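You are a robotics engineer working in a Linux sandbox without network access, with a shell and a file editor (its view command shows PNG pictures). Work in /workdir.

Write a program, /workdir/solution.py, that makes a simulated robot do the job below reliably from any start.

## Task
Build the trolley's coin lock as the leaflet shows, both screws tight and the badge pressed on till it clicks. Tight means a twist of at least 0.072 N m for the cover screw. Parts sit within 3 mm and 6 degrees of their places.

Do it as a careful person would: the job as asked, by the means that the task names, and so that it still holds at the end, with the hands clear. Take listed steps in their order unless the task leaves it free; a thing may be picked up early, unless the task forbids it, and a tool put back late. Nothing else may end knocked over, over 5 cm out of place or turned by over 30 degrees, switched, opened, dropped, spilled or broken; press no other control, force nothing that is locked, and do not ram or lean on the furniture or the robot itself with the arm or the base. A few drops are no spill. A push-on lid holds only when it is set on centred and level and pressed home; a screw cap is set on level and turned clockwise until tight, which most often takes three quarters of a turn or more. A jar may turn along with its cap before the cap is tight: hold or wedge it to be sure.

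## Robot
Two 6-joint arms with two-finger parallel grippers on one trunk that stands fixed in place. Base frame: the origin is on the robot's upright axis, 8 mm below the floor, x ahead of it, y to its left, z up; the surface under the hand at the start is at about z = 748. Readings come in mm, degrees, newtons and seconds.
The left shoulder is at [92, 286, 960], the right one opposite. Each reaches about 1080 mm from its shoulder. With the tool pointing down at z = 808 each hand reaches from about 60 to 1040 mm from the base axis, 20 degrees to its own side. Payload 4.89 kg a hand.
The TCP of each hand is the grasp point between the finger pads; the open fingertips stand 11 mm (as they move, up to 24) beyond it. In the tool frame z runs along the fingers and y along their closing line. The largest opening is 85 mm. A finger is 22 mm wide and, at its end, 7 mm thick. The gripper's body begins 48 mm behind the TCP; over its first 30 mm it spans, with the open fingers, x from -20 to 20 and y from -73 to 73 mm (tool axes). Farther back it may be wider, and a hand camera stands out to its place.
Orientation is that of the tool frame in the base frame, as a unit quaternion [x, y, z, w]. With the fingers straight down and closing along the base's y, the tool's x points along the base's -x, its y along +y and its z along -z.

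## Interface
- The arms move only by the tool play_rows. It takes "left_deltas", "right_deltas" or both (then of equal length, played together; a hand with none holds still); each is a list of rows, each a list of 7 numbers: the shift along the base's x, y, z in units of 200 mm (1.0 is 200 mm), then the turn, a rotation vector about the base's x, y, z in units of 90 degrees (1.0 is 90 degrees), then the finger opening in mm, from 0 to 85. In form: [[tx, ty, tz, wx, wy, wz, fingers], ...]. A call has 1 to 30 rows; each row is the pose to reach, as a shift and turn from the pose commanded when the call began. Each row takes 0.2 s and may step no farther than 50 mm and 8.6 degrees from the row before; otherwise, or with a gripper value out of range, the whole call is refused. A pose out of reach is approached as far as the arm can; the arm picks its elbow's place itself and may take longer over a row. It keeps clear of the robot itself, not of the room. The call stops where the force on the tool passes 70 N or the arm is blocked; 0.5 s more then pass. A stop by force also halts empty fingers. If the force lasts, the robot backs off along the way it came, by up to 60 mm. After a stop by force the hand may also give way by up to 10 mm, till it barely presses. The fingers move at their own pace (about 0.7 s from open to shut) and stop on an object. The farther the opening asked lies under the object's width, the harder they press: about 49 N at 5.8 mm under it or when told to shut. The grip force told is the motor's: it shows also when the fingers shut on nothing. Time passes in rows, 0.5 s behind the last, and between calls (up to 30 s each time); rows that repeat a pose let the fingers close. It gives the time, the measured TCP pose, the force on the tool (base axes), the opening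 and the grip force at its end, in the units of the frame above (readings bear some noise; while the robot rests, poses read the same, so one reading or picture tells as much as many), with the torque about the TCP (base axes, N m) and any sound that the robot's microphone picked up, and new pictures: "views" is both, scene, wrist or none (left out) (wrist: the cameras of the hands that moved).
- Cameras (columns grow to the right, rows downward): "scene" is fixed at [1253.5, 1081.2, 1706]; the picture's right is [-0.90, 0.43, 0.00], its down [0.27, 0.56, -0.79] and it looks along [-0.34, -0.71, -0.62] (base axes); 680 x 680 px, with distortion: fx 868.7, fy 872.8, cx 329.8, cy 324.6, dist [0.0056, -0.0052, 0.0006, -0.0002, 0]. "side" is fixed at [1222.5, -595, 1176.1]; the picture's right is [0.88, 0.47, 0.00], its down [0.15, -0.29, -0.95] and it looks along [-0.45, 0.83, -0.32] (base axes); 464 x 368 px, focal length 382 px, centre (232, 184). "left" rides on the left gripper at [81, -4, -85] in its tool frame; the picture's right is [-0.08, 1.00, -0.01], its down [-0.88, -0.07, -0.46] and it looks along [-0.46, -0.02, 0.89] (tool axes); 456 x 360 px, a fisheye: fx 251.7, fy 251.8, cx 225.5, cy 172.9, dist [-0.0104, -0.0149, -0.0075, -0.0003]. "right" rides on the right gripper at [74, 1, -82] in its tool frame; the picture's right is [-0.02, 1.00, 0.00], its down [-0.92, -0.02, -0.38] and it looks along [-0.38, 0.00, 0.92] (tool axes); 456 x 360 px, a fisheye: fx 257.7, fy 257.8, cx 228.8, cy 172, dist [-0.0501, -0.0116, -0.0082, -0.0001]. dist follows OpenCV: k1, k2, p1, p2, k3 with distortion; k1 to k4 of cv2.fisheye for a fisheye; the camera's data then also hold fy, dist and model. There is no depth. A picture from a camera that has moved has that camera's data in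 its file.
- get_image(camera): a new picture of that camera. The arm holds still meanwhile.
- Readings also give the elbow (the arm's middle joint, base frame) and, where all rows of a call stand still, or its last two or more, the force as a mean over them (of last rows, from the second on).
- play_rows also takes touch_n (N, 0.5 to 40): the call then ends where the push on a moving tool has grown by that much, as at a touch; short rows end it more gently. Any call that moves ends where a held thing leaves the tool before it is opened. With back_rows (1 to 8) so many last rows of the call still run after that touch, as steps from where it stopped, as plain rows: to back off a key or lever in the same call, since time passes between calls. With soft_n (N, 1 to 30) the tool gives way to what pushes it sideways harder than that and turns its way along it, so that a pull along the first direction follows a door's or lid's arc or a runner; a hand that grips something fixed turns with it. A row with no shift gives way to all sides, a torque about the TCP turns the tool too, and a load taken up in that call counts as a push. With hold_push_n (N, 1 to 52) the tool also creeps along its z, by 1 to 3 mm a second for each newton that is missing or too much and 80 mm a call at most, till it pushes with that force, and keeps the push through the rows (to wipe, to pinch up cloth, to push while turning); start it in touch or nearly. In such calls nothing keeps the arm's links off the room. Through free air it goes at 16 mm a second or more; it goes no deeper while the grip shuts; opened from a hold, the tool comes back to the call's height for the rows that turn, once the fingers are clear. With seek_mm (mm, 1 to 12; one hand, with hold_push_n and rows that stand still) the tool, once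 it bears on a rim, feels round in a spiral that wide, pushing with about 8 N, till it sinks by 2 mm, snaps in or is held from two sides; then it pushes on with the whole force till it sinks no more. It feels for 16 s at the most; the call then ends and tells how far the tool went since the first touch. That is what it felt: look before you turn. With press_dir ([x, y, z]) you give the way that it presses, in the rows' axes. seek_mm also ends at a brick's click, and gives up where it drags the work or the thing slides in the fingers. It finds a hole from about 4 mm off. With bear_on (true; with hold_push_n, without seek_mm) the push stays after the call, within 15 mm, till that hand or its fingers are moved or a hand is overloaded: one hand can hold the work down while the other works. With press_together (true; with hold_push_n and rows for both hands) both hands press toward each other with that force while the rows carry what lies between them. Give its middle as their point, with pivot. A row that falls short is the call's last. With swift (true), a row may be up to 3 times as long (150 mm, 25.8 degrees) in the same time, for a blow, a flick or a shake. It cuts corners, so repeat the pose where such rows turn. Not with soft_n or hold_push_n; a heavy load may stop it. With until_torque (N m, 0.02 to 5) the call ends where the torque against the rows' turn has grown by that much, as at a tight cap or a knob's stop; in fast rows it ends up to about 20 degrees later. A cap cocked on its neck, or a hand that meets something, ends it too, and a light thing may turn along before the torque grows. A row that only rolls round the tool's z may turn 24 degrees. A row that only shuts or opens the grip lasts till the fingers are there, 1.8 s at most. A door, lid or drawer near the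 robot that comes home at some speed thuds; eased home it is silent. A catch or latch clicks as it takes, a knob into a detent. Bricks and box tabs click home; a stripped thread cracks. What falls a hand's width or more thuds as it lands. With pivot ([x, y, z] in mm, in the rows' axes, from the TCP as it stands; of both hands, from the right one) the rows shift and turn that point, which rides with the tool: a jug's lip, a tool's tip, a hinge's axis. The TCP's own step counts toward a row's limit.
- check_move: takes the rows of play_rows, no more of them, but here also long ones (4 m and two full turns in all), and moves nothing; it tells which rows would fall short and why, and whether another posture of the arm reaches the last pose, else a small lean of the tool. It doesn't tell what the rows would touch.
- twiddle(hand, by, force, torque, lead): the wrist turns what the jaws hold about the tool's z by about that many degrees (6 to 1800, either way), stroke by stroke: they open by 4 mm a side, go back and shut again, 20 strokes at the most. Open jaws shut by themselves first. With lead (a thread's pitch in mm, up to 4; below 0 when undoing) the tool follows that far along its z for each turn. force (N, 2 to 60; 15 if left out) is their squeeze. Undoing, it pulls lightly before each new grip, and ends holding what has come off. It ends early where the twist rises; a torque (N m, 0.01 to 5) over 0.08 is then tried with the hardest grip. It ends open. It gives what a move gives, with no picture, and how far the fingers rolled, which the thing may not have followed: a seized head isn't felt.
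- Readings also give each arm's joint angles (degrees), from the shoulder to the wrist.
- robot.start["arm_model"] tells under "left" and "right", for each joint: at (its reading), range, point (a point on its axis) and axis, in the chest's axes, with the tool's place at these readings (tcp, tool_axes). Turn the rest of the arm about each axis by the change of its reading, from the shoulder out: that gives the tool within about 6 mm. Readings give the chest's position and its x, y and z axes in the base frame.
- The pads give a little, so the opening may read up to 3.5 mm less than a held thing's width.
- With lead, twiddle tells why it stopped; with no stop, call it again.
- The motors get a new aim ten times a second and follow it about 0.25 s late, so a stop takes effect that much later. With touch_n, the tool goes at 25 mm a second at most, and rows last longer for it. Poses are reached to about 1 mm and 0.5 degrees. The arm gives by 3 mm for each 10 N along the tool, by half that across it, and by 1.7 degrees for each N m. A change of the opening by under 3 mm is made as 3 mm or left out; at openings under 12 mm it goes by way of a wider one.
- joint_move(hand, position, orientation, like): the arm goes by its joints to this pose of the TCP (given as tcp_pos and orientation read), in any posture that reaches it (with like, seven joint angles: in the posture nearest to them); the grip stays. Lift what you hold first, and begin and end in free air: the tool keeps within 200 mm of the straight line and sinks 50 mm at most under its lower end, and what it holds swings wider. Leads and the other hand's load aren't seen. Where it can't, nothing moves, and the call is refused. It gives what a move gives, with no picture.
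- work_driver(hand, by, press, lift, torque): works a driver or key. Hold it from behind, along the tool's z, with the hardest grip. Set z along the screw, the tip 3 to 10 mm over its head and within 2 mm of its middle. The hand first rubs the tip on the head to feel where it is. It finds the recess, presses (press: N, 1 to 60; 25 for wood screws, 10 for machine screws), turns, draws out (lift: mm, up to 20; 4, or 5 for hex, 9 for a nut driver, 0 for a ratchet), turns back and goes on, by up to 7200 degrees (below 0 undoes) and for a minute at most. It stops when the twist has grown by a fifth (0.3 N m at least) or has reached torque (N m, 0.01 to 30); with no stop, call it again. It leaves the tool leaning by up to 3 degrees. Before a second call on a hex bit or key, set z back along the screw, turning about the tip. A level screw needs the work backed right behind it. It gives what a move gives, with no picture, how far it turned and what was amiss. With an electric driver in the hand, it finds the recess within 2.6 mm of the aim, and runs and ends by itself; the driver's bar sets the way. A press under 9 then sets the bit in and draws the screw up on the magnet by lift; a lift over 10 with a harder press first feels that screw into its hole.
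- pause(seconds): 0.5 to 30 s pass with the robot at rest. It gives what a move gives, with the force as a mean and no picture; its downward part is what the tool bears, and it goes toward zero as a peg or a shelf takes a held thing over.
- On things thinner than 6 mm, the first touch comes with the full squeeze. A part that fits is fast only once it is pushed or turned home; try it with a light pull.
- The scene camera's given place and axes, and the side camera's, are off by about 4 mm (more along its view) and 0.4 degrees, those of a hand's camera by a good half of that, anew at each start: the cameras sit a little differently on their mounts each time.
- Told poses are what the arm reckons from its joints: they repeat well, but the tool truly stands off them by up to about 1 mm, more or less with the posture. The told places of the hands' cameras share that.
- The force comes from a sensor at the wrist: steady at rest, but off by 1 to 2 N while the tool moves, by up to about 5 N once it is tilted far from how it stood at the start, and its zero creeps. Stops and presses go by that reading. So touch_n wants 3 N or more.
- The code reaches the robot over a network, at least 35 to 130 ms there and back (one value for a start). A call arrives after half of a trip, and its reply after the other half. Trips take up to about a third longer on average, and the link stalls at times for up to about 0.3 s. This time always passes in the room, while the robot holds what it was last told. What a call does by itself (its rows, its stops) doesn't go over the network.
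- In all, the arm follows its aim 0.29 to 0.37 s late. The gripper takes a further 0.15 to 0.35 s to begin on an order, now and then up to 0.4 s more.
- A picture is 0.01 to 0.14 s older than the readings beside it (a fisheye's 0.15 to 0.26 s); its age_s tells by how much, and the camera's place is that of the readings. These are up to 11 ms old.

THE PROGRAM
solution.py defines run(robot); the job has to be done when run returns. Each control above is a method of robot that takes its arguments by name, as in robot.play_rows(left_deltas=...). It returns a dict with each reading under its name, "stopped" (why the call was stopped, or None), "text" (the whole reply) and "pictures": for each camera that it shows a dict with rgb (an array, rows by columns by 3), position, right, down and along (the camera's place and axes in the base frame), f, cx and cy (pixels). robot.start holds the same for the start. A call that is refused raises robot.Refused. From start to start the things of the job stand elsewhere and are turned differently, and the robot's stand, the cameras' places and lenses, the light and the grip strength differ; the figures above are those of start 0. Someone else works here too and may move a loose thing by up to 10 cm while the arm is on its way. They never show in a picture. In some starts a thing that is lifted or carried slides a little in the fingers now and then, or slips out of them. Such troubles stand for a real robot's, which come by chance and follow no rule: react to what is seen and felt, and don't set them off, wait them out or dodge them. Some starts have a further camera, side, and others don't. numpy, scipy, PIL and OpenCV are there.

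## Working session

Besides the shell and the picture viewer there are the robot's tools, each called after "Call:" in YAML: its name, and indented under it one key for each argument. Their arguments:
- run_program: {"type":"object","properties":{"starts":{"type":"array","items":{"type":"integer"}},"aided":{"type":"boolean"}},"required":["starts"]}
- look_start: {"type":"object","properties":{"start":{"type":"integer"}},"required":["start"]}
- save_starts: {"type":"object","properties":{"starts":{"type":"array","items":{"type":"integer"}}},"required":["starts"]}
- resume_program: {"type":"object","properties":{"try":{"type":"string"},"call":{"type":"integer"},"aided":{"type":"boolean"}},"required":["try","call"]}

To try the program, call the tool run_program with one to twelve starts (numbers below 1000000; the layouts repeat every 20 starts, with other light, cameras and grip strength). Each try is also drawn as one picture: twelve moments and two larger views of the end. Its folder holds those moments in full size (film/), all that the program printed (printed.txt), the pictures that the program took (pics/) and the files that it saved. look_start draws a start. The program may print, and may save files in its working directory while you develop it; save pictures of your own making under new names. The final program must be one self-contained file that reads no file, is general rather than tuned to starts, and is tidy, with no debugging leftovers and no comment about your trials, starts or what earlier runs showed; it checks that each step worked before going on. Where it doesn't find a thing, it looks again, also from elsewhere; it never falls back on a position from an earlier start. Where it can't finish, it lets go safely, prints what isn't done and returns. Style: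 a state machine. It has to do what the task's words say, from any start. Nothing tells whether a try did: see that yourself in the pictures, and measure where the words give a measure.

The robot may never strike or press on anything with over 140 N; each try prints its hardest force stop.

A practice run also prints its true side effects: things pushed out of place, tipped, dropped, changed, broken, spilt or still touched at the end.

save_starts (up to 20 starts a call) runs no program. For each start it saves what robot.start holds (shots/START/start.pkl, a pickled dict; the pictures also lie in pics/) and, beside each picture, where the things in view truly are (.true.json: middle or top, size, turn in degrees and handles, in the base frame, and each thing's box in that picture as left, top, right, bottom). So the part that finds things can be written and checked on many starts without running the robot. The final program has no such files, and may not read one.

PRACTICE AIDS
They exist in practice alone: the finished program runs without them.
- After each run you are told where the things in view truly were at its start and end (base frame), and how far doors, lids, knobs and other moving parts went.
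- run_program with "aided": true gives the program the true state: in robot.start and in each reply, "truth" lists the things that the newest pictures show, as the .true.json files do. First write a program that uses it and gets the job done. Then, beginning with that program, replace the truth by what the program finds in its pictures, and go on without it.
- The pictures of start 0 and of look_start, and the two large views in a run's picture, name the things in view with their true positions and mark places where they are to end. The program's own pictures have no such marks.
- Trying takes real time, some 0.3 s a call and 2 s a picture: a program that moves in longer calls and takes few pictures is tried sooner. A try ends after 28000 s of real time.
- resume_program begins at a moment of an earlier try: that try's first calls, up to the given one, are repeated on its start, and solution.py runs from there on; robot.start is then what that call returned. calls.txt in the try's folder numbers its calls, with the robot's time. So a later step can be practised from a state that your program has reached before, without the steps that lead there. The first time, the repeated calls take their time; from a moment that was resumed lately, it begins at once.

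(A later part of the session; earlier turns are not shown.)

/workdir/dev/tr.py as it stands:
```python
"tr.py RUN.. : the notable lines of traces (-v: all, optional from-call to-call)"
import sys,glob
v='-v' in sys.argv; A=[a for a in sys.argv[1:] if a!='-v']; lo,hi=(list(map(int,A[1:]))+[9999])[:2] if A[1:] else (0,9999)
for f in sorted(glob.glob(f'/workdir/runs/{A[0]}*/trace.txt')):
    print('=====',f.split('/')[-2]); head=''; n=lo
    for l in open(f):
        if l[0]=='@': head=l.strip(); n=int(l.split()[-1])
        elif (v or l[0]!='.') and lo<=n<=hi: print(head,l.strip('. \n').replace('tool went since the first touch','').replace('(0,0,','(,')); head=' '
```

```bash
cd /workdir && cat src/j_bench.py
```

```text
# ---------------------------------------------------------------------------
# What is known of the table and the things on it
# ---------------------------------------------------------------------------

FAINT, CONVINCING, CLEAR, CERTAIN = 0.25, 0.4, 0.5, 0.6
SEAT_SHIFT, SEAT_TURN = 2.6, 4.5
FACING = (-45, 45)
LEVEL = (3, 3, 3, 0.01, 0.01, 3)
FALLEN = (3, 3, 0.3, 1, 1, 5)
PERCHED = (3, 3, 4, 8, 8, 5)
WORK_AREA = (330, 480)
STRIP_HOLES = [(kind, shift(0, 45 * k, 3)) for k, kind in enumerate(2 * [COVER_SCREW] + 2 * [PAWL_BUFFER])]


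@dataclass(eq=False)
class Part:
    """pose is where the part was last seen, and seat its place in the housing once it is built in."""

    kind: Kind
    pose: np.ndarray
    known: bool = False
    seat: np.ndarray = None

    @property
    def middle(self):
        return carry(self.pose, self.kind.shape.middle)

    @property
    def rest(self):
        return min(self.kind.rests, key=lambda rest: tilt_of(self.pose @ inverse(rest)))

    @property
    def tipped(self):
        return tilt_of(self.rest) > 0

    @property
    def levelled(self):
        """The pose without a slant that the part may have, kept in place where it is held."""
        return upright(self.pose @ inverse(self.rest), carry(self.rest, self.kind.holds[0].point)) @ self.rest

    @property
    def yaw_spread(self):
        return 0.001 if self.kind.turns == ANY_WAY and not self.tipped else 5


def best_of(found, name):
    pose, merit = max(found, key=lambda entry: entry[1], default=(None, 0))
    if merit < CONVINCING:
        raise Trouble(f"the {name} wasn't found")
    return pose


def in_place(shape, pose, goal):
    top, off = (*shape.middle[:2], shape.high[2]), inverse(goal) @ pose
    return (norm(carry(off, top) - top) < SEAT_SHIFT and abs(yaw_of(off)) < SEAT_TURN
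            and tilt_of(off) < max(SEAT_TURN, 150 / shape.radius))


def marks_shown(pose, views, crates):
    """How clearly the two dark marks show on the top of the slide at a pose; below zero where that face is plain."""
    strokes = [[[(side * x, y, SLIDE.high[2]) for y in (-1.5, 0, 1.5)] for x in np.linspace(3, 13, 21)]
               for side in SIDES]
    points, evidence = carry(pose, strokes), 0.0
    for view in views:
        sight = view.eye - points[0, 0, 0]
        if unit(sight) @ pose[:3, 2] > 0.3 and norm(sight) < 260 and view.sees(points, crates).all():
            greys = tones(view.colours(points))[..., 2].mean(-1)
            evidence += (np.minimum(greys[:, :3].max(1), greys[:, -3:].max(1)) - greys.min(1)).mean() - 0.25
    return evidence


def find_housing(views):
    sweep = Sweep(views, (780, 100), WORK_AREA, 2.5)
    return best_of([entry for z in (780, 795, 810, 825) for entry in sweep.find(HOUSING, shift(z=z), FACING, LEVEL, 2)],
                   "housing")


def find_driver(sweep, table):
    return best_of(sweep.find(DRIVER, shift(z=table + 6), FACING), "screwdriver")


def find_carton(views, spot):
    """A crate round the carton that stands on the table near a spot, in a list; empty if none shows."""
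    sweep = Sweep(nearest_views(views, spot + np.insert(around(100), 2, 90, 1), count=4), spot, 200, 5)
    found = [(score, top, pose) for top in CARTON_TOPS for height in range(75, 120, 10)
             for pose, score in sweep.guesses(top, shift(z=spot[2] + height), (0, 180), 1)]
    return [crate(pose, top.low - (16, 16, pose[2, 3] - spot[2]), top.high + 16)
            for _, top, pose in sorted(found, key=lambda entry: entry[0])[-1:]]


def agreement(views, points):
    """How well the views agree on the pattern over a grid of points: near 1 where a printed face truly lies there."""
    seen = np.array([ndimage.binary_erosion(view.sees(points), iterations=3) for view in views])
    greys = np.array([tones(view.colours(points))[..., 2] for view in views])
    patterns = (ndimage.gaussian_filter(greys, (0, 1.5, 1.5)) - ndimage.gaussian_filter(greys, (0, 5, 5))) * seen
    own = (patterns**2).sum(0)
    return (patterns.sum(0) ** 2 - own).sum() / (((seen.sum(0) - 1) * own).sum() + 5)


def find_leaflet(views, foot):
    """The leaflet's pose at the middle of its lower edge, and its width; foot is the table under the housing."""
    sweep, rest = Sweep(views, foot[:2, 3] - [200, 0], WORK_AREA, 4), shift(z=foot[2, 3] + 4) @ LEAFLET_SLOPE
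    across = np.arange(-400, 400, 2.0)
    face = np.array([[(x, y, 0) for y in across] for x in range(-250, 0, 4)])
    boards = [fit(shape, guess, views, (6, 6, 0.5, 0.01, 0.01, 3)) for shape in map(leaflet_shape, range(370, 490, 12))
              for guess, _ in sweep.guesses(shape, rest, FACING, 2)]
    board = best_of([(pose, agreement(views, carry(pose, face[:, 120:280:2])) * (0.5 + support))
                     for pose, support in boards], "leaflet")
    points = carry(board, face)
    paper, shown = 0, 0.1
    for view in views:
        seen, colours = view.sees(points), tones(view.colours(points))
        inner = colours[seen & (np.abs(across) < 130)]
        if len(inner) > 500:
            alike = norm((colours - np.median(inner, 0)) / [0.06, 0.08, 0.3]) < 1
            paper, shown = paper + (seen & alike).sum(0), shown + seen.sum(0)
    gain = np.cumsum(paper / shown - 0.3)
    last = np.argmax(gain - np.minimum.accumulate(gain))
    first = np.argmin(gain[:last + 1])
    return board @ shift(y=(across[first] + across[last]) / 2), max(across[last] - across[first], 380)


class Bench:
    """The fixtures and the parts, as first found in some views from above.

    closer tells by how much the margins round the leaflet and the cartons are cut, so that an arm can reach past.
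    """

    def __init__(self, housing, views):
        self.housing = fit(HOUSING, housing, views, LEVEL)[0]
        sweep = Sweep(views, housing[:2, 3], WORK_AREA, 2.5)
        self.strip = best_of(sweep.find(STRIP, shift(z=self.table), FACING), "strip with the screws")
        self.socket = find_driver(sweep, self.table)
        self.driver = Part(SCREWDRIVER, self.socket, True)
        board, width = find_leaflet(views, self.housing @ shift(z=-FLOOR_HEIGHT))
        block = level(*self.socket[:2, 3], self.table, yaw_of(housing))
        self.leaflet, self.closer = crate(board, (-0.72 * width, -width / 2 - 3, -9), (4, width / 2 + 3, 1)), 0
        self.cartons = [box for side in SIDES
                        for box in find_carton(views, carry(housing, (-245, side * 495, -FLOOR_HEIGHT)))]
        self.furniture = [
            crate(board @ inverse(LEAFLET_SLOPE), (-0.46 * width, -width / 2, -4), (0, width / 2, 0)),
            crate(block, (-36, -54, 0), (36, 138, 70)), crate(block, (-17, 68, 0), (17, 102, 196)),
            *crates_for(STRIP, self.strip)]
        self.parts = [Part(kind, self.strip @ hole, True) for kind, hole in STRIP_HOLES]
        self.parts += [Part(kind, self.housing) for kind in (
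            LOCK_COVER, COIN_DRAWER, COIN_BADGE, GUIDE_PLATE, CHAIN_ANCHOR, LOCKING_SLIDE, LOCK_PAWL, LOCK_PAWL)]
        self.search(views, housing[:2, 3], WORK_AREA)

    @property
    def table(self):
        return self.housing[2, 3] - FLOOR_HEIGHT

    @property
    def cover(self):
        """The cover once it is on the housing."""
        return next(iter(self.seated(LOCK_COVER)), None)

    def on_table(self, part, pose):
        """A part's pose, raised or lowered so that it touches the table."""
        return shift(z=self.table - carry(pose, part.kind.shape.corners)[:, 2].min()) @ pose

    def keep_above_table(self, part):
        """Raises a part whose fitted pose reaches into the table."""
        sunk = (self.on_table(part, part.levelled) - part.levelled)[2, 3]
        part.pose = shift(z=max(sunk, 0)) @ part.pose

    def is_perched(self, part):
        """Whether a part lies on or against something, so that it can't be gripped true."""
        height = (part.pose - self.on_table(part, part.pose))[2, 3]
        return part.kind.sway < 1 and (height > 2 or tilt_of(part.pose @ inverse(part.rest)) > 5)

    def is_down(self, part):
        """Whether a part is lower than the housing, and so neither in the lock nor on it."""
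        return part.middle[2] < self.housing[2, 3] - POCKET_DEPTH

    def is_overhung(self, part):
        """Whether a part lies partly under something, so that it can't be lifted straight up."""
        points, crates = carry(part.pose, part.kind.shape.points[::9])[:, None], self.rig()
        raised = points + [(0, 0, z) for z in range(0, 45, 4)]
        return ((gaps_to(crates, points, 0) > 0) & (gaps_to(crates, raised, 0) < 0)).any()

    def loose(self, kind=None):
        return [part for part in self.parts if part.seat is None and kind in (None, part.kind)]

    def seated(self, kind):
        return [part for part in self.parts if part.seat is not None and part.kind is kind]

    def part_crates(self, without=None, margin=0.0):
        return [box for part in [*self.parts, self.driver] if part.known and part is not without
                for box in crates_for(part.kind.shape, part.pose, margin)]

    def rig(self):
        """Crates round the housing and the piece of the trolley's handle that bears it."""
        return crates_for(HOUSING, self.housing) + [crate(self.housing, *corners) for corners in HANDLE]

    def things(self, without=None):
        into, half = self.leaflet
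        leaflet = into, half - np.multiply(self.closer, (1, 1, 0.3))
        return [leaflet, *self.furniture, *self.rig(), *self.part_crates(without)]

    def obstacles(self, without=None, headroom=0.0):
        table = crate(shift(z=self.table), (250, -1200, -100), (1500, 1200, headroom))
        return [*self.things(without), *[(into, half - self.closer) for into, half in self.cartons], table]

    def measure_housing(self, views, blinds=()):
        """Fits the housing, or the cover on it, anew, so that it is known as the looking arm now reckons places."""
        pose, support = fit(COVER if self.cover else HOUSING, self.housing, views, (1, 1, 0.3, 0.01, 0.01, 0.2),
                            blinds=[*blinds, *self.part_crates(self.cover, margin=1)])
        if support > CLEAR:
            for part in self.parts:
                move = shift(*(pose - self.housing)[:3, 3]) if part.seat is None else pose @ inverse(self.housing)
                part.pose = move @ part.pose
            self.housing = pose

    def refit(self, part, near, views):
        """The pose at which a part shows best near another, and the merit of that."""
        kind, blinds = part.kind, self.things(part)
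        yaws = (0,) if 180 in kind.turns or kind.turns == ANY_WAY else (0, 180)
        guesses = [nudged(near, (x, y, 0, 0, 0, yaw), kind.shape.middle) for x, y in around(2.5) for yaw in yaws]
        spread = 3, 3, 0.05, kind.sway, kind.sway, Part(kind, near).yaw_spread
        pose, support = best_fit(kind.shape, guesses, views, spread, blinds)
        if kind is LOCKING_SLIDE:
            overturned = pose @ shift(z=SLIDE.high[2]) @ DOWN
            pose = max(pose, overturned, key=lambda either: marks_shown(either, views, blinds))
        return pose, support * (0.7 + 0.3 * likeness(kind.shape, pose, views, blinds))

    def confirm(self, part, views, least=CONVINCING):
        """Fits a part anew near where it was. Tells whether it is still there."""
        pose, merit = self.refit(part, part.pose, views)
        part.known = merit > least
        if part.known:
            part.pose = pose
        return part.known

    def sits(self, part, goal, views):
        """Fits a part that has been let go over its seat. Tells whether it is there and straight."""
        shape, blinds = part.kind.shape, self.things(part)
        pose, support = fit(shape, goal, views, (1, 1, 0.3, 0.3, 0.3, part.yaw_spread), blinds=blinds)
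        if support < CERTAIN:
            moves = [(x, y, z, 0, 0, 0) for x, y in around(3) for z in (0, 4)]
            moves += [(0, 0, 0, 0, 0, k * part.yaw_spread) for k in range(-5, 6)]
            guesses = [nudged(goal, move) for move in moves]
            astray = best_fit(shape, guesses, views, (3, 3, 3, 6, 6, part.yaw_spread), blinds)
            if astray[1] > support + 0.12 and (astray[0] - goal)[2, 3] > -1.5:
                pose, support = astray
        part.known, straight = support > CONVINCING, in_place(shape, pose, goal)
        part.pose = pose if part.known and not straight else goal
        return part.known and straight

    def shown(self, part, view):
        """The share of a part that a view shows."""
        return view.sees(carry(part.pose, part.kind.shape.core), self.things(part)).mean()

    def review(self, view):
        """Checks the loose parts that a view should show, and searches it for those that have gone."""
        for part in self.loose():
            if part.known and norm(part.middle - view.eye) < 330 and self.shown(part, view) > 0.9:
                if not self.confirm(part, [view]):
                    self.search([view], part.middle, 150)

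    def weighed(self, shape, found, views):
        """Poses with merits, the best first; a merit is cut where little of the shape shows or it hardly stands out."""
        crates, weighed = self.things(), []
        for pose, merit in found:
            shown = sum(view.sees(carry(pose, shape.points), crates).mean() for view in views) / min(len(views), 1.6)
            nearest = nearest_views(views, carry(pose, shape.points), crates)
            weighed.append((pose, merit * min(1, 0.3 + 0.75 * shown) * prominence(shape, pose, nearest, crates)))
        return sorted(weighed, key=lambda entry: -entry[1])

    def search(self, views, middle, half):
        """Searches a patch of the table for all the parts whose places aren't known, lying as they did."""
        sweep = Sweep(views, middle, half, 1.5 if np.max(half) > 250 else 1.0, self.things())
        for part in self.loose():
            if not part.known:
                sweep.crates, shape = self.things(), part.kind.shape
                for pose, merit in self.weighed(shape, sweep.find(shape, shift(z=self.table) @ part.rest), views)[:1]:
                    if merit > (FAINT if shape.vivid else CONVINCING):
                        part.pose, part.known = pose, True

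    def perches(self):
        """The middles of the raised faces on which a falling part may stay."""
        tops = [carry(self.strip, top) for top in ((0, 20, 17), (0, 110, 8))]
        tops += [carry(self.housing, (0, side * 98, z)) for side in SIDES for z in (-56, -11)]
        tops += [carry(part.pose, (0, 0, 24)) for part in self.parts if part.kind is LOCK_COVER and part.known]
        return tops + [carry(self.housing, (0, 0, z)) for z in (0, 10) if not self.cover]

    def rummage(self, part, views, middle):
        """Poses with their merits at which a part may have come down near a spot: on any face, also on other things."""
        shape, others = part.kind.shape, self.part_crates(self.cover, margin=1)
        found = [self.refit(part, frame @ place, views)
                 for frame, places in ((self.strip, STRIP_HOLES), (self.housing, STEPS))
                 for kind, place in places if kind is part.kind]
        if part.kind is COVER_SCREW:
            foot = carry(self.housing, (10, 0, 3))
            stuck = Sweep(views, foot, 45, 1.0).guesses(shape, shift(z=foot[2]), (0, 1), 4)
            found += [best_fit(shape, [guess], views, (3, 3, 4, 2, 2, 0.01), self.things()) for guess, _ in stuck]
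        sweep = Sweep(views, middle, 150, 1.0, self.things())
        for rest in part.kind.rests:
            found += sweep.find(shape, shift(z=self.table) @ rest, spread=FALLEN, count=3)
        for top in self.perches():
            if norm((top - middle)[:2]) < 130:
                sweep = Sweep(views, top, 70, 1.0)
                for rest in part.kind.rests:
                    for pose, merit in sweep.find(shape, shift(z=top[2]) @ rest, spread=PERCHED, count=2):
                        if gaps_to(self.things(), carry(pose, shape.points)[None], 0)[0] < 3:
                            found.append((pose, 0.9 * merit))
        return [(pose, merit * (1 - tilt_of(pose) / 1200)) for pose, merit in self.weighed(shape, found, views)
                if (gaps_to(others, carry(pose, shape.core)[:, None], 0) > 0).mean() > 0.8]

    def room_for(self, part, poses, heights=(0, 25, 50)):
        """For each pose of a part, how far it is from all that stands beside it or overhangs it."""
        points = np.array([carry(pose, part.kind.shape.points[::9]) for pose in poses])
        return gaps_to(self.things(part) + self.cartons, np.concatenate([points + (0, 0, z) for z in heights], 1), 0)
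```

```bash
cd /workdir && cat src/k_hands.py
```

```text
# ---------------------------------------------------------------------------
# The two arms at the bench: one works while the other waits aside
# ---------------------------------------------------------------------------

PARKING = (480, 430, 1150, 0, 0, 0)
SURVEY = [((560, 380, 1150, 0, 0, 0), 85), ((700, 330, 1110, 0, 0, 0), 50), ((700, 120, 1110, 0, 0, 0), 20),
          ((780, 60, 1110, 120, 0, -8), 85), ((800, 150, 1110, 135, 0, -20), 85), ((820, 330, 1110, 150, 0, -20), 85),
          (PARKING, 85)]
HEADROOM = 38.0
ON_THE_RIM = 2.5


def own_side(arm, stance):
    """The tool pose for a stance that is given for the left arm."""
    return tool_poses(np.multiply(stance, (1, arm.side, 1, arm.side, arm.side, 1)))[0]


class Hands:
    """arm is the working one; it holds the part load, taken in some way, at the pose in_hand in its tool's frame."""

    def __init__(self, robot):
        readings = dict(robot.start)
        self.arms = [Arm(robot, hand, readings) for hand in ("left", "right")]
        self.arm, self.bench = self.arms[0], None
        self.load = self.in_hand = self.way = self.taken_at = self.hover = None

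    def survey(self, attempt):
        """Looks over the table with both hands, sets their cameras right, and finds the things."""
        views, aside = {arm: [] for arm in self.arms}, shift(*-around(35, 60)[attempt])
        for arm in self.arms:
            arm.move(shift(z=max(0, PARKING[2] - arm.aim[2, 3])) @ arm.aim)
            arm.move(own_side(arm, PARKING))
        for arm in self.arms:
            for stance, arm.opening in SURVEY:
                arm.move(aside @ own_side(arm, stance))
                views[arm].append(arm.look())
            arm.correct(best_of([camera_shift(views[arm][:3])], "pair of finger pads"), views[arm])
        all_views = sum(views.values(), [])
        housing = find_housing(all_views)
        for arm in self.arms:
            turns = [camera_turn(HOUSING, housing, views[arm], guess) for guess in around(0.4)]
            arm.correct(arm.correction @ best_of(turns, "housing"), views[arm])
        self.bench = Bench(housing, all_views)
        self.bench.measure_housing([self.look_at(housing[:3, 3])])

    def use(self, arm):
        if arm is not self.arm:
            self.park()
            self.arm = arm

    def park(self):
        self.go(own_side(self.arm, PARKING))

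    def balls(self):
        """Balls that cover the working gripper and its load."""
        balls = [self.arm.balls()]
        if self.load:
            points = self.load.kind.shape.points
            balls.append(np.insert(carry(self.in_hand, points[::1 + len(points) // 60]), 3, 2.0, 1))
        return np.concatenate(balls)

    def rise(self):
        """Goes straight back up to the height from which the tool last went down among the things."""
        if self.hover is not None:
            self.arm.move(shift(z=self.hover - self.arm.aim[2, 3]) @ self.arm.aim, step=12)
        self.hover = None

    def go(self, pose):
        self.rise()
        route = find_route(self.arm.linkage, self.arm.aim, pose, self.balls(), self.bench.obstacles(headroom=HEADROOM))
        if route is None:
            self.arm.linkage.shunned.append(pose)
            raise Trouble(f"the {self.arm.hand} arm has no clear route")
        self.arm.follow(route)

    def hover_over(self, way, height=HOVER):
        """Goes over the start of a way with the fingers opened for it. Returns the view from there."""
        arm = self.arm
        if clearances(arm.linkage, arm.aim, arm.balls(way.opening), self.bench.obstacles())[0] > 2:
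            arm.grip(way.opening)
        self.go(shift(z=height) @ way.start @ way.grasp)
        if way.opening != arm.opening:
            arm.grip(way.opening)
        return arm.look()

    def viewpoint(self, target, distance=185.0, like=None):
        arm = self.arm
        return find_viewpoint(arm.linkage, arm.mount[:3, 3], target, distance, arm.aim if like is None else like,
                              self.balls(), self.bench.obstacles(headroom=HEADROOM), self.bench.rig())

    def look_at(self, target, distance=185.0, like=None):
        pose = self.viewpoint(target, distance, like)
        if pose is None:
            raise Trouble(f"the {self.arm.hand} camera can't get near enough")
        self.go(pose)
        return self.arm.look()

    def look_around(self, spot, radius, distance):
        """Views of a spot from three sides, by the nearer arm."""
        self.use(min(self.arms, key=lambda arm: norm(arm.linkage.base - spot) - 100 * (arm is self.arm)))
        targets = [spot + [x, y, 0] for x, y in disc(0, 0, -2 * radius, 3)]
        return [self.look_at(target, distance) for target in targets if self.viewpoint(target, distance) is not None]

    def take(self, part, way):
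        """Goes down from the hover over a part, grips it and lifts it."""
        arm, tool, self.hover = self.arm, way.start @ way.grasp, self.arm.aim[2, 3]
        arm.move(shift(z=self.hover - tool[2, 3] - 8) @ tool)
        if not arm.feel(shift(z=5) @ tool, 7, step=4):
            arm.feel(shift(z=-2 * part.tipped) @ tool, 5)
        if arm.tool[2, 3] - tool[2, 3] < 3:
            arm.grip(way.hold.width - way.hold.squeeze)
        width_fits = max(1.2, way.hold.width - 5) < arm.width < way.opening - PICK_PLAY + 2.5
        if not width_fits or arm.reading("finger_force") < 5:
            arm.grip(way.opening)
            if part.kind is not SCREWDRIVER:
                part.known = False
                arm.linkage.shunned.append(tool)
            raise Trouble(f"the {part.kind.name} wasn't gripped")
        x, _, z = (inverse(tool) @ arm.tool)[:3, 3]
        self.way = replace(way, grasp=way.grasp @ shift(x, 0, z))
        self.load, self.in_hand, self.taken_at, part.known = part, inverse(self.way.grasp), arm.tool, False
        try:
            self.rise()
        except Blocked:
            self.let_down()
            raise

    def drag(self, part, way):
        """Reaches in over a part from the way's goal, bears lightly on its top and draws it out."""
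        arm, start, end = self.arm, way.start @ way.grasp, way.goal @ way.grasp
        self.hover_over(replace(way, start=way.goal))
        self.hover = arm.aim[2, 3]
        arm.move(shift(z=DRAG_HOVER) @ end, step=12)
        arm.feel(shift(z=DRAG_HOVER) @ start, 7, step=4)
        arm.feel(shift(z=-DRAG_HOVER) @ start)
        pull = (end - arm.aim)[:2, 3]
        arm.play([shift(*pull * min(k / 24, 1)) @ arm.aim for k in range(1, 27)], hold_push_n=4, press_dir=[0, 0, -1])
        part.pose = way.goal
        self.rise()

    def measure_load(self, view):
        """Finds how far the load has sunk or turned between the fingers."""
        kind, point = self.load.kind, self.way.hold.point
        frame = level(*view.tool[:3, 3], math.degrees(math.atan2(-view.tool[0, 1], view.tool[1, 1])))
        gripped = inverse(frame) @ view.tool @ inverse(self.way.grasp)
        swing = min(6, 150 / kind.shape.radius)
        moves = [(0, 0, -sink, 0, pitch, 0) for sink in (0, 2.5, 5) for pitch in (0, -swing, swing)]
        moves += [(0, 0, 0, side * kind.sway, 0, side * swing) for side in SIDES]
        shows = np.less(kind.blur, UNSEEN)
        guesses = [nudged(gripped, move, point) for move in np.unique(np.array(moves) * shows, axis=0)]
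        spread = np.where(shows, (0.15, 0.15, 2, max(0.3, kind.sway), swing / 3, swing / 3), 0.1)
        pose, support = best_fit(kind.shape, guesses, [view.within(frame)], spread, pivot=point)
        if support > CONVINCING:
            change = np.r_[carry(pose, point) - carry(gripped, point), rotation_of(pose @ inverse(gripped))]
            self.in_hand = inverse(view.tool) @ frame @ nudged(gripped, change * (np.abs(change) > kind.blur), point)

    def bring(self, goal, height=HOVER):
        """Carries the load to a height over a goal, and looks how it hangs. Returns that view."""
        self.go(shift(z=height) @ goal @ self.way.grasp)
        self.hover = self.arm.aim[2, 3]
        view = self.arm.look()
        self.measure_load(view)
        return view

    def can_hold_at(self, goal):
        """Whether the load, as it hangs now, can be held at a goal."""
        tool, crates = goal @ inverse(self.in_hand), self.bench.obstacles()
        return (norm(rotation_of(self.in_hand @ self.way.grasp)) < 20
                and clearances(self.arm.linkage, tool, self.arm.balls(), crates)[0] > -4)

    def lower(self, tool, start):
        """Lowers the tool toward a pose from a height over it, till it touches. Returns how far it stays above."""
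        self.arm.move(shift(z=start) @ tool, step=12)
        self.arm.feel(shift(z=-2) @ tool)
        return self.arm.tool[2, 3] - tool[2, 3]

    def nest(self, goal):
        """Lowers the load into a pocket, feeling round for it where it lands on the rim."""
        kind = self.load.kind
        if self.lower(goal @ inverse(self.in_hand), kind.entry + 7) > ON_THE_RIM:
            felt = self.arm.rest(3, hold_push_n=10, seek_mm=3)
            self.arm.ease()
            if not felt and (self.arm.tool @ self.in_hand - goal)[2, 3] > ON_THE_RIM:
                raise Trouble(f"the {kind.name} didn't go in")

    def thread(self, goal, entry, attempt):
        """Lowers the load onto a pin or into an opening that begins at some height, trying round about if it misses."""
        tool, radius, rim = goal @ inverse(self.in_hand), min(1.2 + attempt % 3, entry / 2), entry + 1.3
        for offset in [(0, 0), *disc(0, 0, 2 * radius, round(4 * radius)), (0, 0)]:
            height = self.lower(shift(*tool[:2, :2] @ offset) @ tool, max(entry + 7, 15))
            rim = np.clip(height, rim, entry + 3)
            if height < rim - 2 * entry / 3:
                return
            self.arm.move(shift(z=4) @ self.arm.aim)
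        raise Trouble(f"the {self.load.kind.name} didn't go in")

    def release(self):
        part, arm = self.load, self.arm
        part.pose, part.known, self.load = arm.tool @ self.in_hand, True, None
        arm.grip(max(max(self.way.hold.width, arm.width - 1) + RELEASE_PLAY, LEAST_OPENING))
        if part.kind is SCREWDRIVER:
            # It turns freely in its socket, so it has to come to rest between the fingers first.
            arm.rest(5)
            arm.grip(self.way.opening)
        self.rise()

    def let_down(self):
        """Leaves the load on whatever is straight below it."""
        self.hover = self.hover or self.arm.aim[2, 3]
        self.arm.feel(shift(z=self.bench.table - self.arm.aim[2, 3]) @ self.arm.aim, 6, step=3)
        self.release()

    def lose_load(self):
        """Notes that the load has slipped out where the tool is now."""
        if self.load:
            self.load.pose, self.load = self.arm.tool @ self.in_hand, None
```

```bash
cd /workdir && for s in 185 187 188 189 190 191 192 193 194 195 196; do echo "== $s"; grep -h "DROPPED\|slipped" runs/047_start$s/trace.txt | cut -c1-140; done; echo; echo NATURAL; grep -l "slipped out" runs/04[3-6]_*/trace.txt runs/029*/trace.txt runs/035*/trace.txt runs/039*/trace.txt | wc -l; python dev/tr.py 047_start185 | cut -c1-150 | head -40
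```

```text
== 185
  DROPPED at (-44.0,0,68.0) -> [-59.  53. -53.] t13
== 187
  DROPPED at (-24.0,-19.0,73.0) -> [ -7. -14.   8.] t134
== 188
  DROPPED at (178.0,321.0,43.0) -> [ 94. 345. -56.] t90
  DROPPED at (-10.0,14.0,68.0) -> [ 61. -43. -55.] t0
  DROPPED at (112.0,-122.0,12.0) -> [ 116. -124.  -56.] t0
== 189
  DROPPED at (-23.0,22.0,73.0) -> [-42.  18.   4.] t90
== 190
  DROPPED at (-17.0,-4.0,69.0) -> [ 62. -53. -53.] t0
  DROPPED at (-17.0,0,80.0) -> [250.  57. -56.] t0
== 191
  DROPPED at (30.0,-91.0,45.0) -> [ 133. -239.  -52.] t180
  DROPPED at (-19.0,0,69.0) -> [-104.  -36.  -54.] t90
  TROUBLE what the right hand held slipped out
  DROPPED at (17.0,20.0,93.0) -> [ 18.  65. -57.] t85
== 192
  DROPPED at (-157.0,225.0,18.0) -> [-285.  294.  -52.] t0
  DROPPED at (146.0,-213.0,36.0) -> [ 188. -178.  -52.] t0
== 193
  DROPPED at (-19.0,0,67.0) -> [-12.   0.   2.] t0
  DROPPED at (-14.0,20.0,69.0) -> [-34.  16.   6.] t180
== 194
  DROPPED at (104.0,-80.0,44.0) -> [104. -96. -54.] t90
  DROPPED at (-17.0,1.0,80.0) -> [-15.   2.  16.] t0
  DROPPED at (-31.0,175.0,78.0) -> [-32. 181. -46.] t0
== 195
  DROPPED at (-78.0,227.0,39.0) -> [-92. 316. -51.] t90
  DROPPED at (-24.0,23.0,72.0) -> [-93. -33. -56.] t90
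== 196
  DROPPED at (-10.0,-27.0,62.0) -> [ 91. -69. -55.] t90
  DROPPED at (23.0,101.0,53.0) -> [ 85. 167. -56.] t90
  DROPPED at (4.0,25.0,68.0) -> [ 29.  95. -48.] t180
  DROPPED at (-14.0,20.0,68.0) -> [-12.  16.  15.] t10
  DROPPED at (38.0,0,67.0) -> [ 56. -14. -53.] t0
  DROPPED at (-44.0,107.0,49.0) -> [-64. 207. -46.] t0

NATURAL
18
===== 047_start185
@approach anchor 38 #18 confirm chain anchor 0.00 GONE (-26.7,1.3,0)(,179.8)
@seek_part anchor 43 rummage [19, 20, 21] 0.60@[919 477 753]/1 0.40@[919 478 752]/89 0.16@[914 487 764]/91 true(-0.5,-0.3,-0.6)y-0t0
  rummage [22, 23, 24] 0.68@[919 477 752]/1 0.35@[919 478 752]/91 0.15@[907 499 752]/90 true(-0.5,-0.1,-0.1)y-1t0
@seat anchor 65 DROPPED at (-44.0,0,68.0) -> [-59.  53. -53.] t13
@seek_part anchor 67 rummage [27, 28, 29] 0.63@[692 196 750]/9 0.33@[693 196 752]/91 0.20@[679 194 763]/89 true(-0.5,0.6,0.5)y-1t13
  rummage [30, 31, 32] 0.61@[692 196 750]/11 0.23@[693 197 753]/91 0.10@[680 194 764]/88 true(-0.5,0.6,0.6)y-1t13
@approach anchor 83 take left cost 98 [679 195 773 155  -2  -5] (0, 0, 9) w 20.3/16 F 34.4 closer 0
@set_down anchor 95 #37 load 0.11  (0,-0.1,0.8)(0,8.8,1.4) true(2.8,-5.8,-1.8)y30t14
@look_again anchor 103 #38 confirm chain anchor 0.22 GONE (-23.0,-0.3,0)(,-173.4)
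@seek_part anchor 105 rummage [39, 40, 41] 0.61@[877 193 750]/10 0.30@[879 193 752]/90 0.24@[870 184 763]/91 true(-0.3,0.3,0.7)y1t13
  rummage [42, 43, 44] 0.58@[877 193 750]/11 0.29@[879 194 752]/90 0.13@[863 175 753]/90 true(-0.3,0.1,1.2)y0t13
  rummage [45, 46, 47] 0.48@[877 193 750]/10 0.27@[879 193 752]/90 0.14@[870 184 763]/93 true(-0.3,0.2,0.7)y1t13
  rummage [48, 49, 50] 0.59@[878 193 750]/11 0.27@[880 194 753]/90 0.13@[869 183 763]/94 true(-0.6,0,0.7)y-0t13
@set_down anchor 139 #53 load 0.75 CH (0.1,0.2,1.0)(-0.1,-9.9,-0.7) true(0.7,-0.1,0.5)y0t13
@approach anchor 147 #56 confirm chain anchor 0.35 GONE (0.7,0,0)
@seek_part anchor 153 rummage [57, 58, 59] 0.26@[876 191 751]/1 0.25@[879 192 753]/91 0.23@[869 183 763]/90 true(0.6,1.7,-0.5)y2t13
  rummage [60, 61, 62] 0.50@[878 193 750]/12 0.36@[877 193 752]/89 0.18@[870 183 764]/90 true(-0.5,0.4,0.8)y1t13
  rummage [63, 64, 65] 0.41@[878 193 751]/12 0.20@[878 192 752]/91 0.16@[870 183 764]/92 true(-0.5,0.4,0.2)y0t13
  rummage [66, 67, 68] 0.46@[878 193 751]/11 0.23@[879 193 752]/90 0.19@[869 184 763]/91 true(-0.6,0.1,0.3)y1t13
  rummage [69, 70, 71] 0.49@[878 193 751]/12 0.23@[879 192 752]/90 0.17@[870 183 764]/92 true(-0.5,0.4,0.5)y0t13
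  rummage [72, 73, 74] 0.31@[876 190 752]/2 0.26@[879 192 753]/92 0.21@[875 193 753]/90 true(1.2,2.6,-0.8)y-0t13
  rummage [75, 76, 77] 0.50@[877 193 750]/11 0.20@[870 183 763]/88 0.18@[879 193 753]/90 true(-0.5,0.3,0.7)y1t13
@set_down anchor 206 #80 load 0.78 CH (0.1,0.1,0.8)(0,-11.1,-0.3) true(1.2,0.2,0.7)y-0t13
@approach anchor 214 #83 confirm chain anchor 0.38 GONE (1.1,0.3,0)
@seek_part anchor 220 rummage [84, 85, 86] 0.28@[876 191 751]/1 0.25@[869 183 763]/90 0.20@[879 191 753]/90 true(0.8,1.4,-0.3)y2t13
  rummage [87, 88, 89] 0.54@[877 192 750]/12 0.37@[877 192 752]/89 0.17@[870 183 764]/91 true(-0.4,0.2,0.8)y-0t13
  rummage [90, 91, 92] 0.46@[877 192 751]/12 0.26@[877 192 752]/90 0.19@[869 183 764]/92 true(-0.1,0.1,0.5)y-0t13
  rummage [93, 94, 95] 0.52@[877 192 751]/11 0.25@[879 191 752]/90 0.17@[862 174 753]/90 true(-0.4,0.1,0.4)y0t13
  rummage [96, 97, 98] 0.46@[877 192 751]/12 0.23@[879 191 753]/89 0.13@[870 182 764]/91 true(-0.5,0.3,-0.1)y-0t13
  rummage [99, 100, 101] 0.29@[875 190 752]/2 0.25@[879 192 753]/91 0.20@[870 184 763]/89 true(1.6,2.2,-0.7)y-1t13
  rummage [102, 103, 104] 0.40@[878 192 751]/6 0.26@[879 193 753]/90 0.23@[880 191 753]/88 true(-1.3,0.2,-0.4)y2t13
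  rummage [105, 106, 107] 0.47@[877 192 751]/12 0.23@[879 191 752]/90 0.14@[869 182 764]/93 true(-0.3,0.1,0.3)y-0t13
  rummage [108, 109, 110] 0.14@[871 186 752]/2 0.13@[867 180 763]/91 0.08@[861 190 753]/88 true(6.2,5.9,-1.0)y-1t13
  rummage [111, 112, 113] 0.15@[866 178 763]/90 0.02@[762  73 802]/84 0.02@[711 247 759]/72 true(10.7,13.7,-11.8)y-2t13
  rummage [114, 115, 116] 0.04@[835 284 768]/96 0.02@[834 417 752]/0 0.02@[819 415 752]/0 true(41.7,-91.8,-16.9)y-62t13
  rummage [117, 118, 119] 0.01@[701 144 807]/0 true(175.7,48.4,-56.1)y29t13
  rummage [120, 121, 122] 0.05@[814 408 756]/68 0.03@[812 421 773]/89 0.02@[740 264 799]/86 true(63.5,-215.8,-4.7)y-35t13
  rummage [123, 124, 125] 0.00@[703 145 807]/0 true(174.3,47.3,-56.1)y41t13
  rummage [126, 127, 128] 0.01@[788  39 803]/106 0.01@[747  53 753]/6 0.01@[808  53 757]/96 true(89.2,153.3,-51.8)y48t13
```

```bash
cd /workdir && cat dev/world.py | head -80; for f in $(grep -l "slipped out" runs/04[3-7]_*/trace.txt runs/029*/trace.txt runs/03[4589]*/trace.txt); do echo "$f $(grep -A3 'slipped out' $f | grep -m3 -o 'rummage[^@]*@\[[^]]*\]/[0-9]*' | tr '\n' ' ') $(grep -B8 'slipped out' $f | grep '^@' | tr '\n' ' ')"; done | cut -c1-200
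```

```text
from ba import *
def things(s):
    th=truth(s); z=min(t['foot_top_z'][0] for t in th if t['name']=='pawl'); o=(s+20)%40; t2=truth(o); z2=min(t['foot_top_z'][0] for t in t2 if t['name']=='pawl')
    out=[]
    for t in th+[{**t,'centre':[*t['centre'][:2],t['centre'][2]+z-z2]} for t in t2]:
        if not any(t['name']==u['name'] and np.hypot(*(np.array(t['centre'])-u['centre'])[:2])<25 for u in out): out.append(t)
    return out,z
SH={'chain anchor':ANCHOR,'locking slide':SLIDE,'pawl':PAWL,'guide plate':PLATE,'coin drawer':DRAWER,'lock cover':COVER,'coin badge':BADGE,'pawl buffer':BUFFER,'cover screw':SCREW}
def world(s):
    th,z=things(s); W=dict(z=z,parts=[],cartons=[])
    sc=sorted([t for t in th if t['name'] in('cover screw','pawl buffer')],key=lambda t:t['centre'][1]); d=np.array(sc[-1]['centre'])-sc[0]['centre']; yaw=np.degrees(np.arctan2(d[1],d[0]))-90
    W['strip']=level(*sc[0]['centre'][:2],z,yaw); W['housing']=W['strip']@shift(-110,-110,60)
    for t in th:
        n=t['name']; c=t['centre']
        if n in SH:
            sh=SH[n]; W['parts'].append((n,sh,level(*c[:2],z+(3 if sh in(SCREW,BUFFER) else 0),t['yaw']-90)@shift(-sh.middle[0],-sh.middle[1])))
        if n=='electric cross screwdriver': W['driver']=level(*c[:2],z,yaw)
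        if n=='leaflet':
            w=max(t['size'][:2]); W['leaflet']=(level(*c[:2],z,wrap(t['yaw']-90,180))@shift(0.22*w),w); W['lt']=t
        if n=='stock carton': W['cartons'].append((level(*c[:2],z,t['yaw']),t['size']))
    return W
def crates_of(W):
    z=W['z']; C={'table':[crate(shift(z=z),(250,-1200,-100),(1500,1200,0))]}
    L,w=W['leaflet']; C['leaflet']=[crate(L@turn(y=-30),(-8,-w/2,0),(2,w/2,.73*w)),crate(L,(-.45*w,-w/2,0),(4,w/2,4))]
    D=W['driver']; C['block']=[crate(D,(-35,-53,0),(35,137,70)),crate(D,(-17,68,0),(17,102,196))]; C['driver']=[crate(D,(-22,-22,70),(22,22,226))]
    H=W['housing']; C['rig']=[crate(H,(-62.4,-33.4,-60),(62.4,33.4,0)),crate(H,(-20,-114,-60),(20,114,-11)),crate(H,(-42,-114,-60),(42,114,-54))]
    C['strip']=[crate(W['strip'],(-15,-20,0),(15,63,17)),crate(W['strip'],(-15,63,0),(15,155,8))]
    C['cartons']=[crate(T,(-a/2,-b/2,0),(a/2,b/2,h)) for T,(a,b,h) in W['cartons']]
    for i,(n,sh,T) in enumerate(W['parts']): C[i]=[crate(T,sh.low,sh.high)]
    return C
def flat(C,without=()): return [c for k,v in C.items() if k not in without for c in v]
def links(s):
    st=start(s); return {h:Linkage(st['arm_model'][h],np.array(st['chest position'])) for h in('left','right')}
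def rundir(s): return sorted(glob.glob(f'/workdir/runs/01[2-4]_start{40+s%20}'))
def fullworld(s):
    global things
    d=rundir(s)
    if not d: return world(s%20)
    th=[t for L in pickle.load(open(d[-1]+'/world.pkl','rb'))['truth'].values() for t in L]; z=min(t['foot_top_z'][0] for t in th if t['name']=='pawl')
    old=things; things=lambda s:(th,z); W=world(0); things=old; return W
class FakeArm:
    def __init__(s,h,k): s.hand,s.linkage=h,k; s.mount=shift(80,0,-85)
    def balls(s,o): return gripper_balls(o,s.mount[:3,3])
def prism_crates(sh,T,above=-1e9): return [crate(T,[*o.min(0),lo],[*o.max(0),hi]) for o,lo,hi,add in sh.prisms if add and hi>above]
def dataset():
    for d in sorted(glob.glob('/workdir/runs/01[2-4]_start*/world.pkl'),key=lambda d:d.split('start')[1]):
        s=int(d.split('start')[1].split('/')[0]); yield s
def load(s): return pickle.load(open(rundir(s)[-1]+'/log.pkl','rb')),fullworld(s)
def toolof(l,h=None):
    r=l['read']; h=h or l['cam']; T=shift(*r[h+'_tcp_pos']); T[:3,:3]=Rotation.from_quat(r[h+'_orientation']).as_matrix(); return T
def viewof(l,corr=np.eye(4),blind=True):
    if l['cam'] not in('left','right'): return View(l['pic'])
    T=toolof(l); w=min(85,max(0,l['read'][l['cam']+'_grip_width'])); v=View(l['pic'],corr,[crate(T,*e) for e in gripper_crates(w)] if blind else []); v.tool=T; v.width=w; v.key=l['cam']; return v
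def calviews(s):
    "all views of a dataset start, calibrated"
    import os
    L,W=load(s); f=f'/workdir/tmp/corr{s}.pkl'
    if not os.path.exists(f):
        C={}
        for h,k in(('left',3),('right',10)):
            c,su=camera_shift([viewof(l) for l in L[k:k+3]]); C[h]=(c@camera_turn(HOUSING,shift(1,1,-3)@W['housing'],[viewof(l,c) for l in L[k:k+7]]),su)
        pickle.dump(C,open(f,'wb'))
    C=pickle.load(open(f,'rb')); V=[]
    for l in L:
        v=viewof(l,C[l['cam']][0] if l['cam'] in C else np.eye(4)); v.tag=l['tag']; v.key=l['cam']; v.truth=l['read'].get('truth'); V.append(v)
    return V,W,C
def runlog(name):
    d=sorted(glob.glob(f'/workdir/runs/*{name}'))[-1]; return pickle.load(open(d+'/log.pkl','rb'))
def surveyviews(name):
    "calibrated survey views of a traced run"
    L=runlog(name); V={}; C={}
    for h,k in(('left',2),('right',9)):
        C[h]=camera_shift([viewof(l) for l in L[k:k+3]])[0]; V[h]=[viewof(l,C[h]) for l in L[k:k+7]]
    H=find_housing(V['left']+V['right'])
    for h in V:
        C[h]=C[h]@camera_turn(HOUSING,H,V[h])
        for v in V[h]: v.pose=v.told@C[h]
    return V['left']+V['right'],H,C,L
def jobstate(name,n=None):
    import lib
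runs/043_start142/trace.txt rummage [49, 50, 51] 0.85@[807  95 738]/6  @plan plate 161 @approach plate 161 @seat plate 172 
runs/044_start151/trace.txt rummage [19, 20, 21] 0.54@[868 -48 754]/1  @plan anchor 38 @approach anchor 38 @seat anchor 49 
runs/044_start165/trace.txt rummage [49, 50, 51] 0.88@[ 900 -198  750]/2  @plan plate 159 @approach plate 159 @seat plate 170 
runs/045_start174/trace.txt rummage [29, 30, 31] 0.84@[869  67 750]/0  @reconsider slide 84 @plan slide 84 @approach slide 84 @set_down slide 95 
runs/045_start184/trace.txt rummage [45, 46, 47] 0.61@[ 914 -229  743]/0  @look_again slide 158 @plan slide 160 @approach slide 160 @set_down slide 170 
runs/046_start174/trace.txt rummage [109, 110, 111] 0.56@[797 135 831]/88  @plan screw 421 @approach screw 421 @seat screw 431 
runs/046_start184/trace.txt rummage [19, 20, 21] 0.38@[ 829 -187  741]/13 rummage [35, 36, 37] 0.00@[ 876 -299  754]/90  @plan anchor 38 @approach anchor 38 @seat anchor 50 @recheck anchor 76 @plan an
runs/047_start191/trace.txt rummage [74, 75, 76] 0.81@[905  -7 752]/90  @look_again slide 221 @plan slide 224 @approach slide 224 @set_down slide 235 
runs/029_start70/trace.txt rummage [53, 54, 55] 0.85@[841  85 744]/2 rummage [58, 59, 60] 0.91@[841  84 744]/1 rummage [78, 79, 80] 0.24@[904 170 756]/0  @plan plate 179 @approach plate 179 @seat plat
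runs/029_start72/trace.txt rummage [28, 29, 30] 0.79@[ 925 -147  746]/1  @plan slide 77 @approach slide 77 @seat slide 90 
runs/029_start81/trace.txt rummage [56, 57, 58] 0.83@[806  60 740]/1  @plan pawl 197 @approach pawl 197 @seat pawl 208 
runs/029_start84/trace.txt rummage [39, 40, 41] 0.77@[ 889 -171  740]/1 rummage [59, 60, 61] 0.86@[ 783 -243  743]/0  @inspect buffer 121 @plan pawl 124 @approach pawl 124 @plan drawer 200 @approach d
runs/035_start102/trace.txt rummage [19, 20, 21] 0.61@[812 -32 738]/8  @plan anchor 38 @approach anchor 38 @seat anchor 49 
runs/035_start103/trace.txt rummage [38, 39, 40] 0.41@[874 233 752]/90  @plan buffer 120 @approach buffer 120 @seat buffer 130 
runs/035_start105/trace.txt rummage [24, 25, 26] 0.72@[733  94 753]/1  @plan slide 57 @approach slide 57 @seat slide 70 
runs/035_start106/trace.txt rummage [88, 89, 90] 0.73@[851 232 749]/179  @plan badge 335 @approach badge 335 @seat badge 345 
runs/035_start109/trace.txt rummage [54, 55, 56] 0.87@[861 -75 756]/1  @plan drawer 181 @approach drawer 181 @seat drawer 194 
runs/038_start123/trace.txt rummage [49, 50, 51] 0.31@[1090 -236  753]/2 rummage [97, 98, 99] 0.33@[1053 -196  753]/8  @plan anchor 101 @approach anchor 101 @set_down anchor 112 @set_down anchor 219 
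runs/038_start125/trace.txt rummage [54, 55, 56] 0.83@[857 -12 752]/0  @plan drawer 180 @approach drawer 180 @seat drawer 191 
runs/039_start123/trace.txt rummage [38, 39, 40] 0.55@[893 235 757]/79  @inspect buffer 113 @plan buffer 116 @approach buffer 116 
runs/039_start141/trace.txt rummage [52, 53, 54] 0.62@[899 -76 740]/0 rummage [80, 81, 82] 0.78@[870  94 742]/1  @plan pawl 176 @approach pawl 176 @set_down pawl 187 @plan drawer 282 @approach drawer 
```

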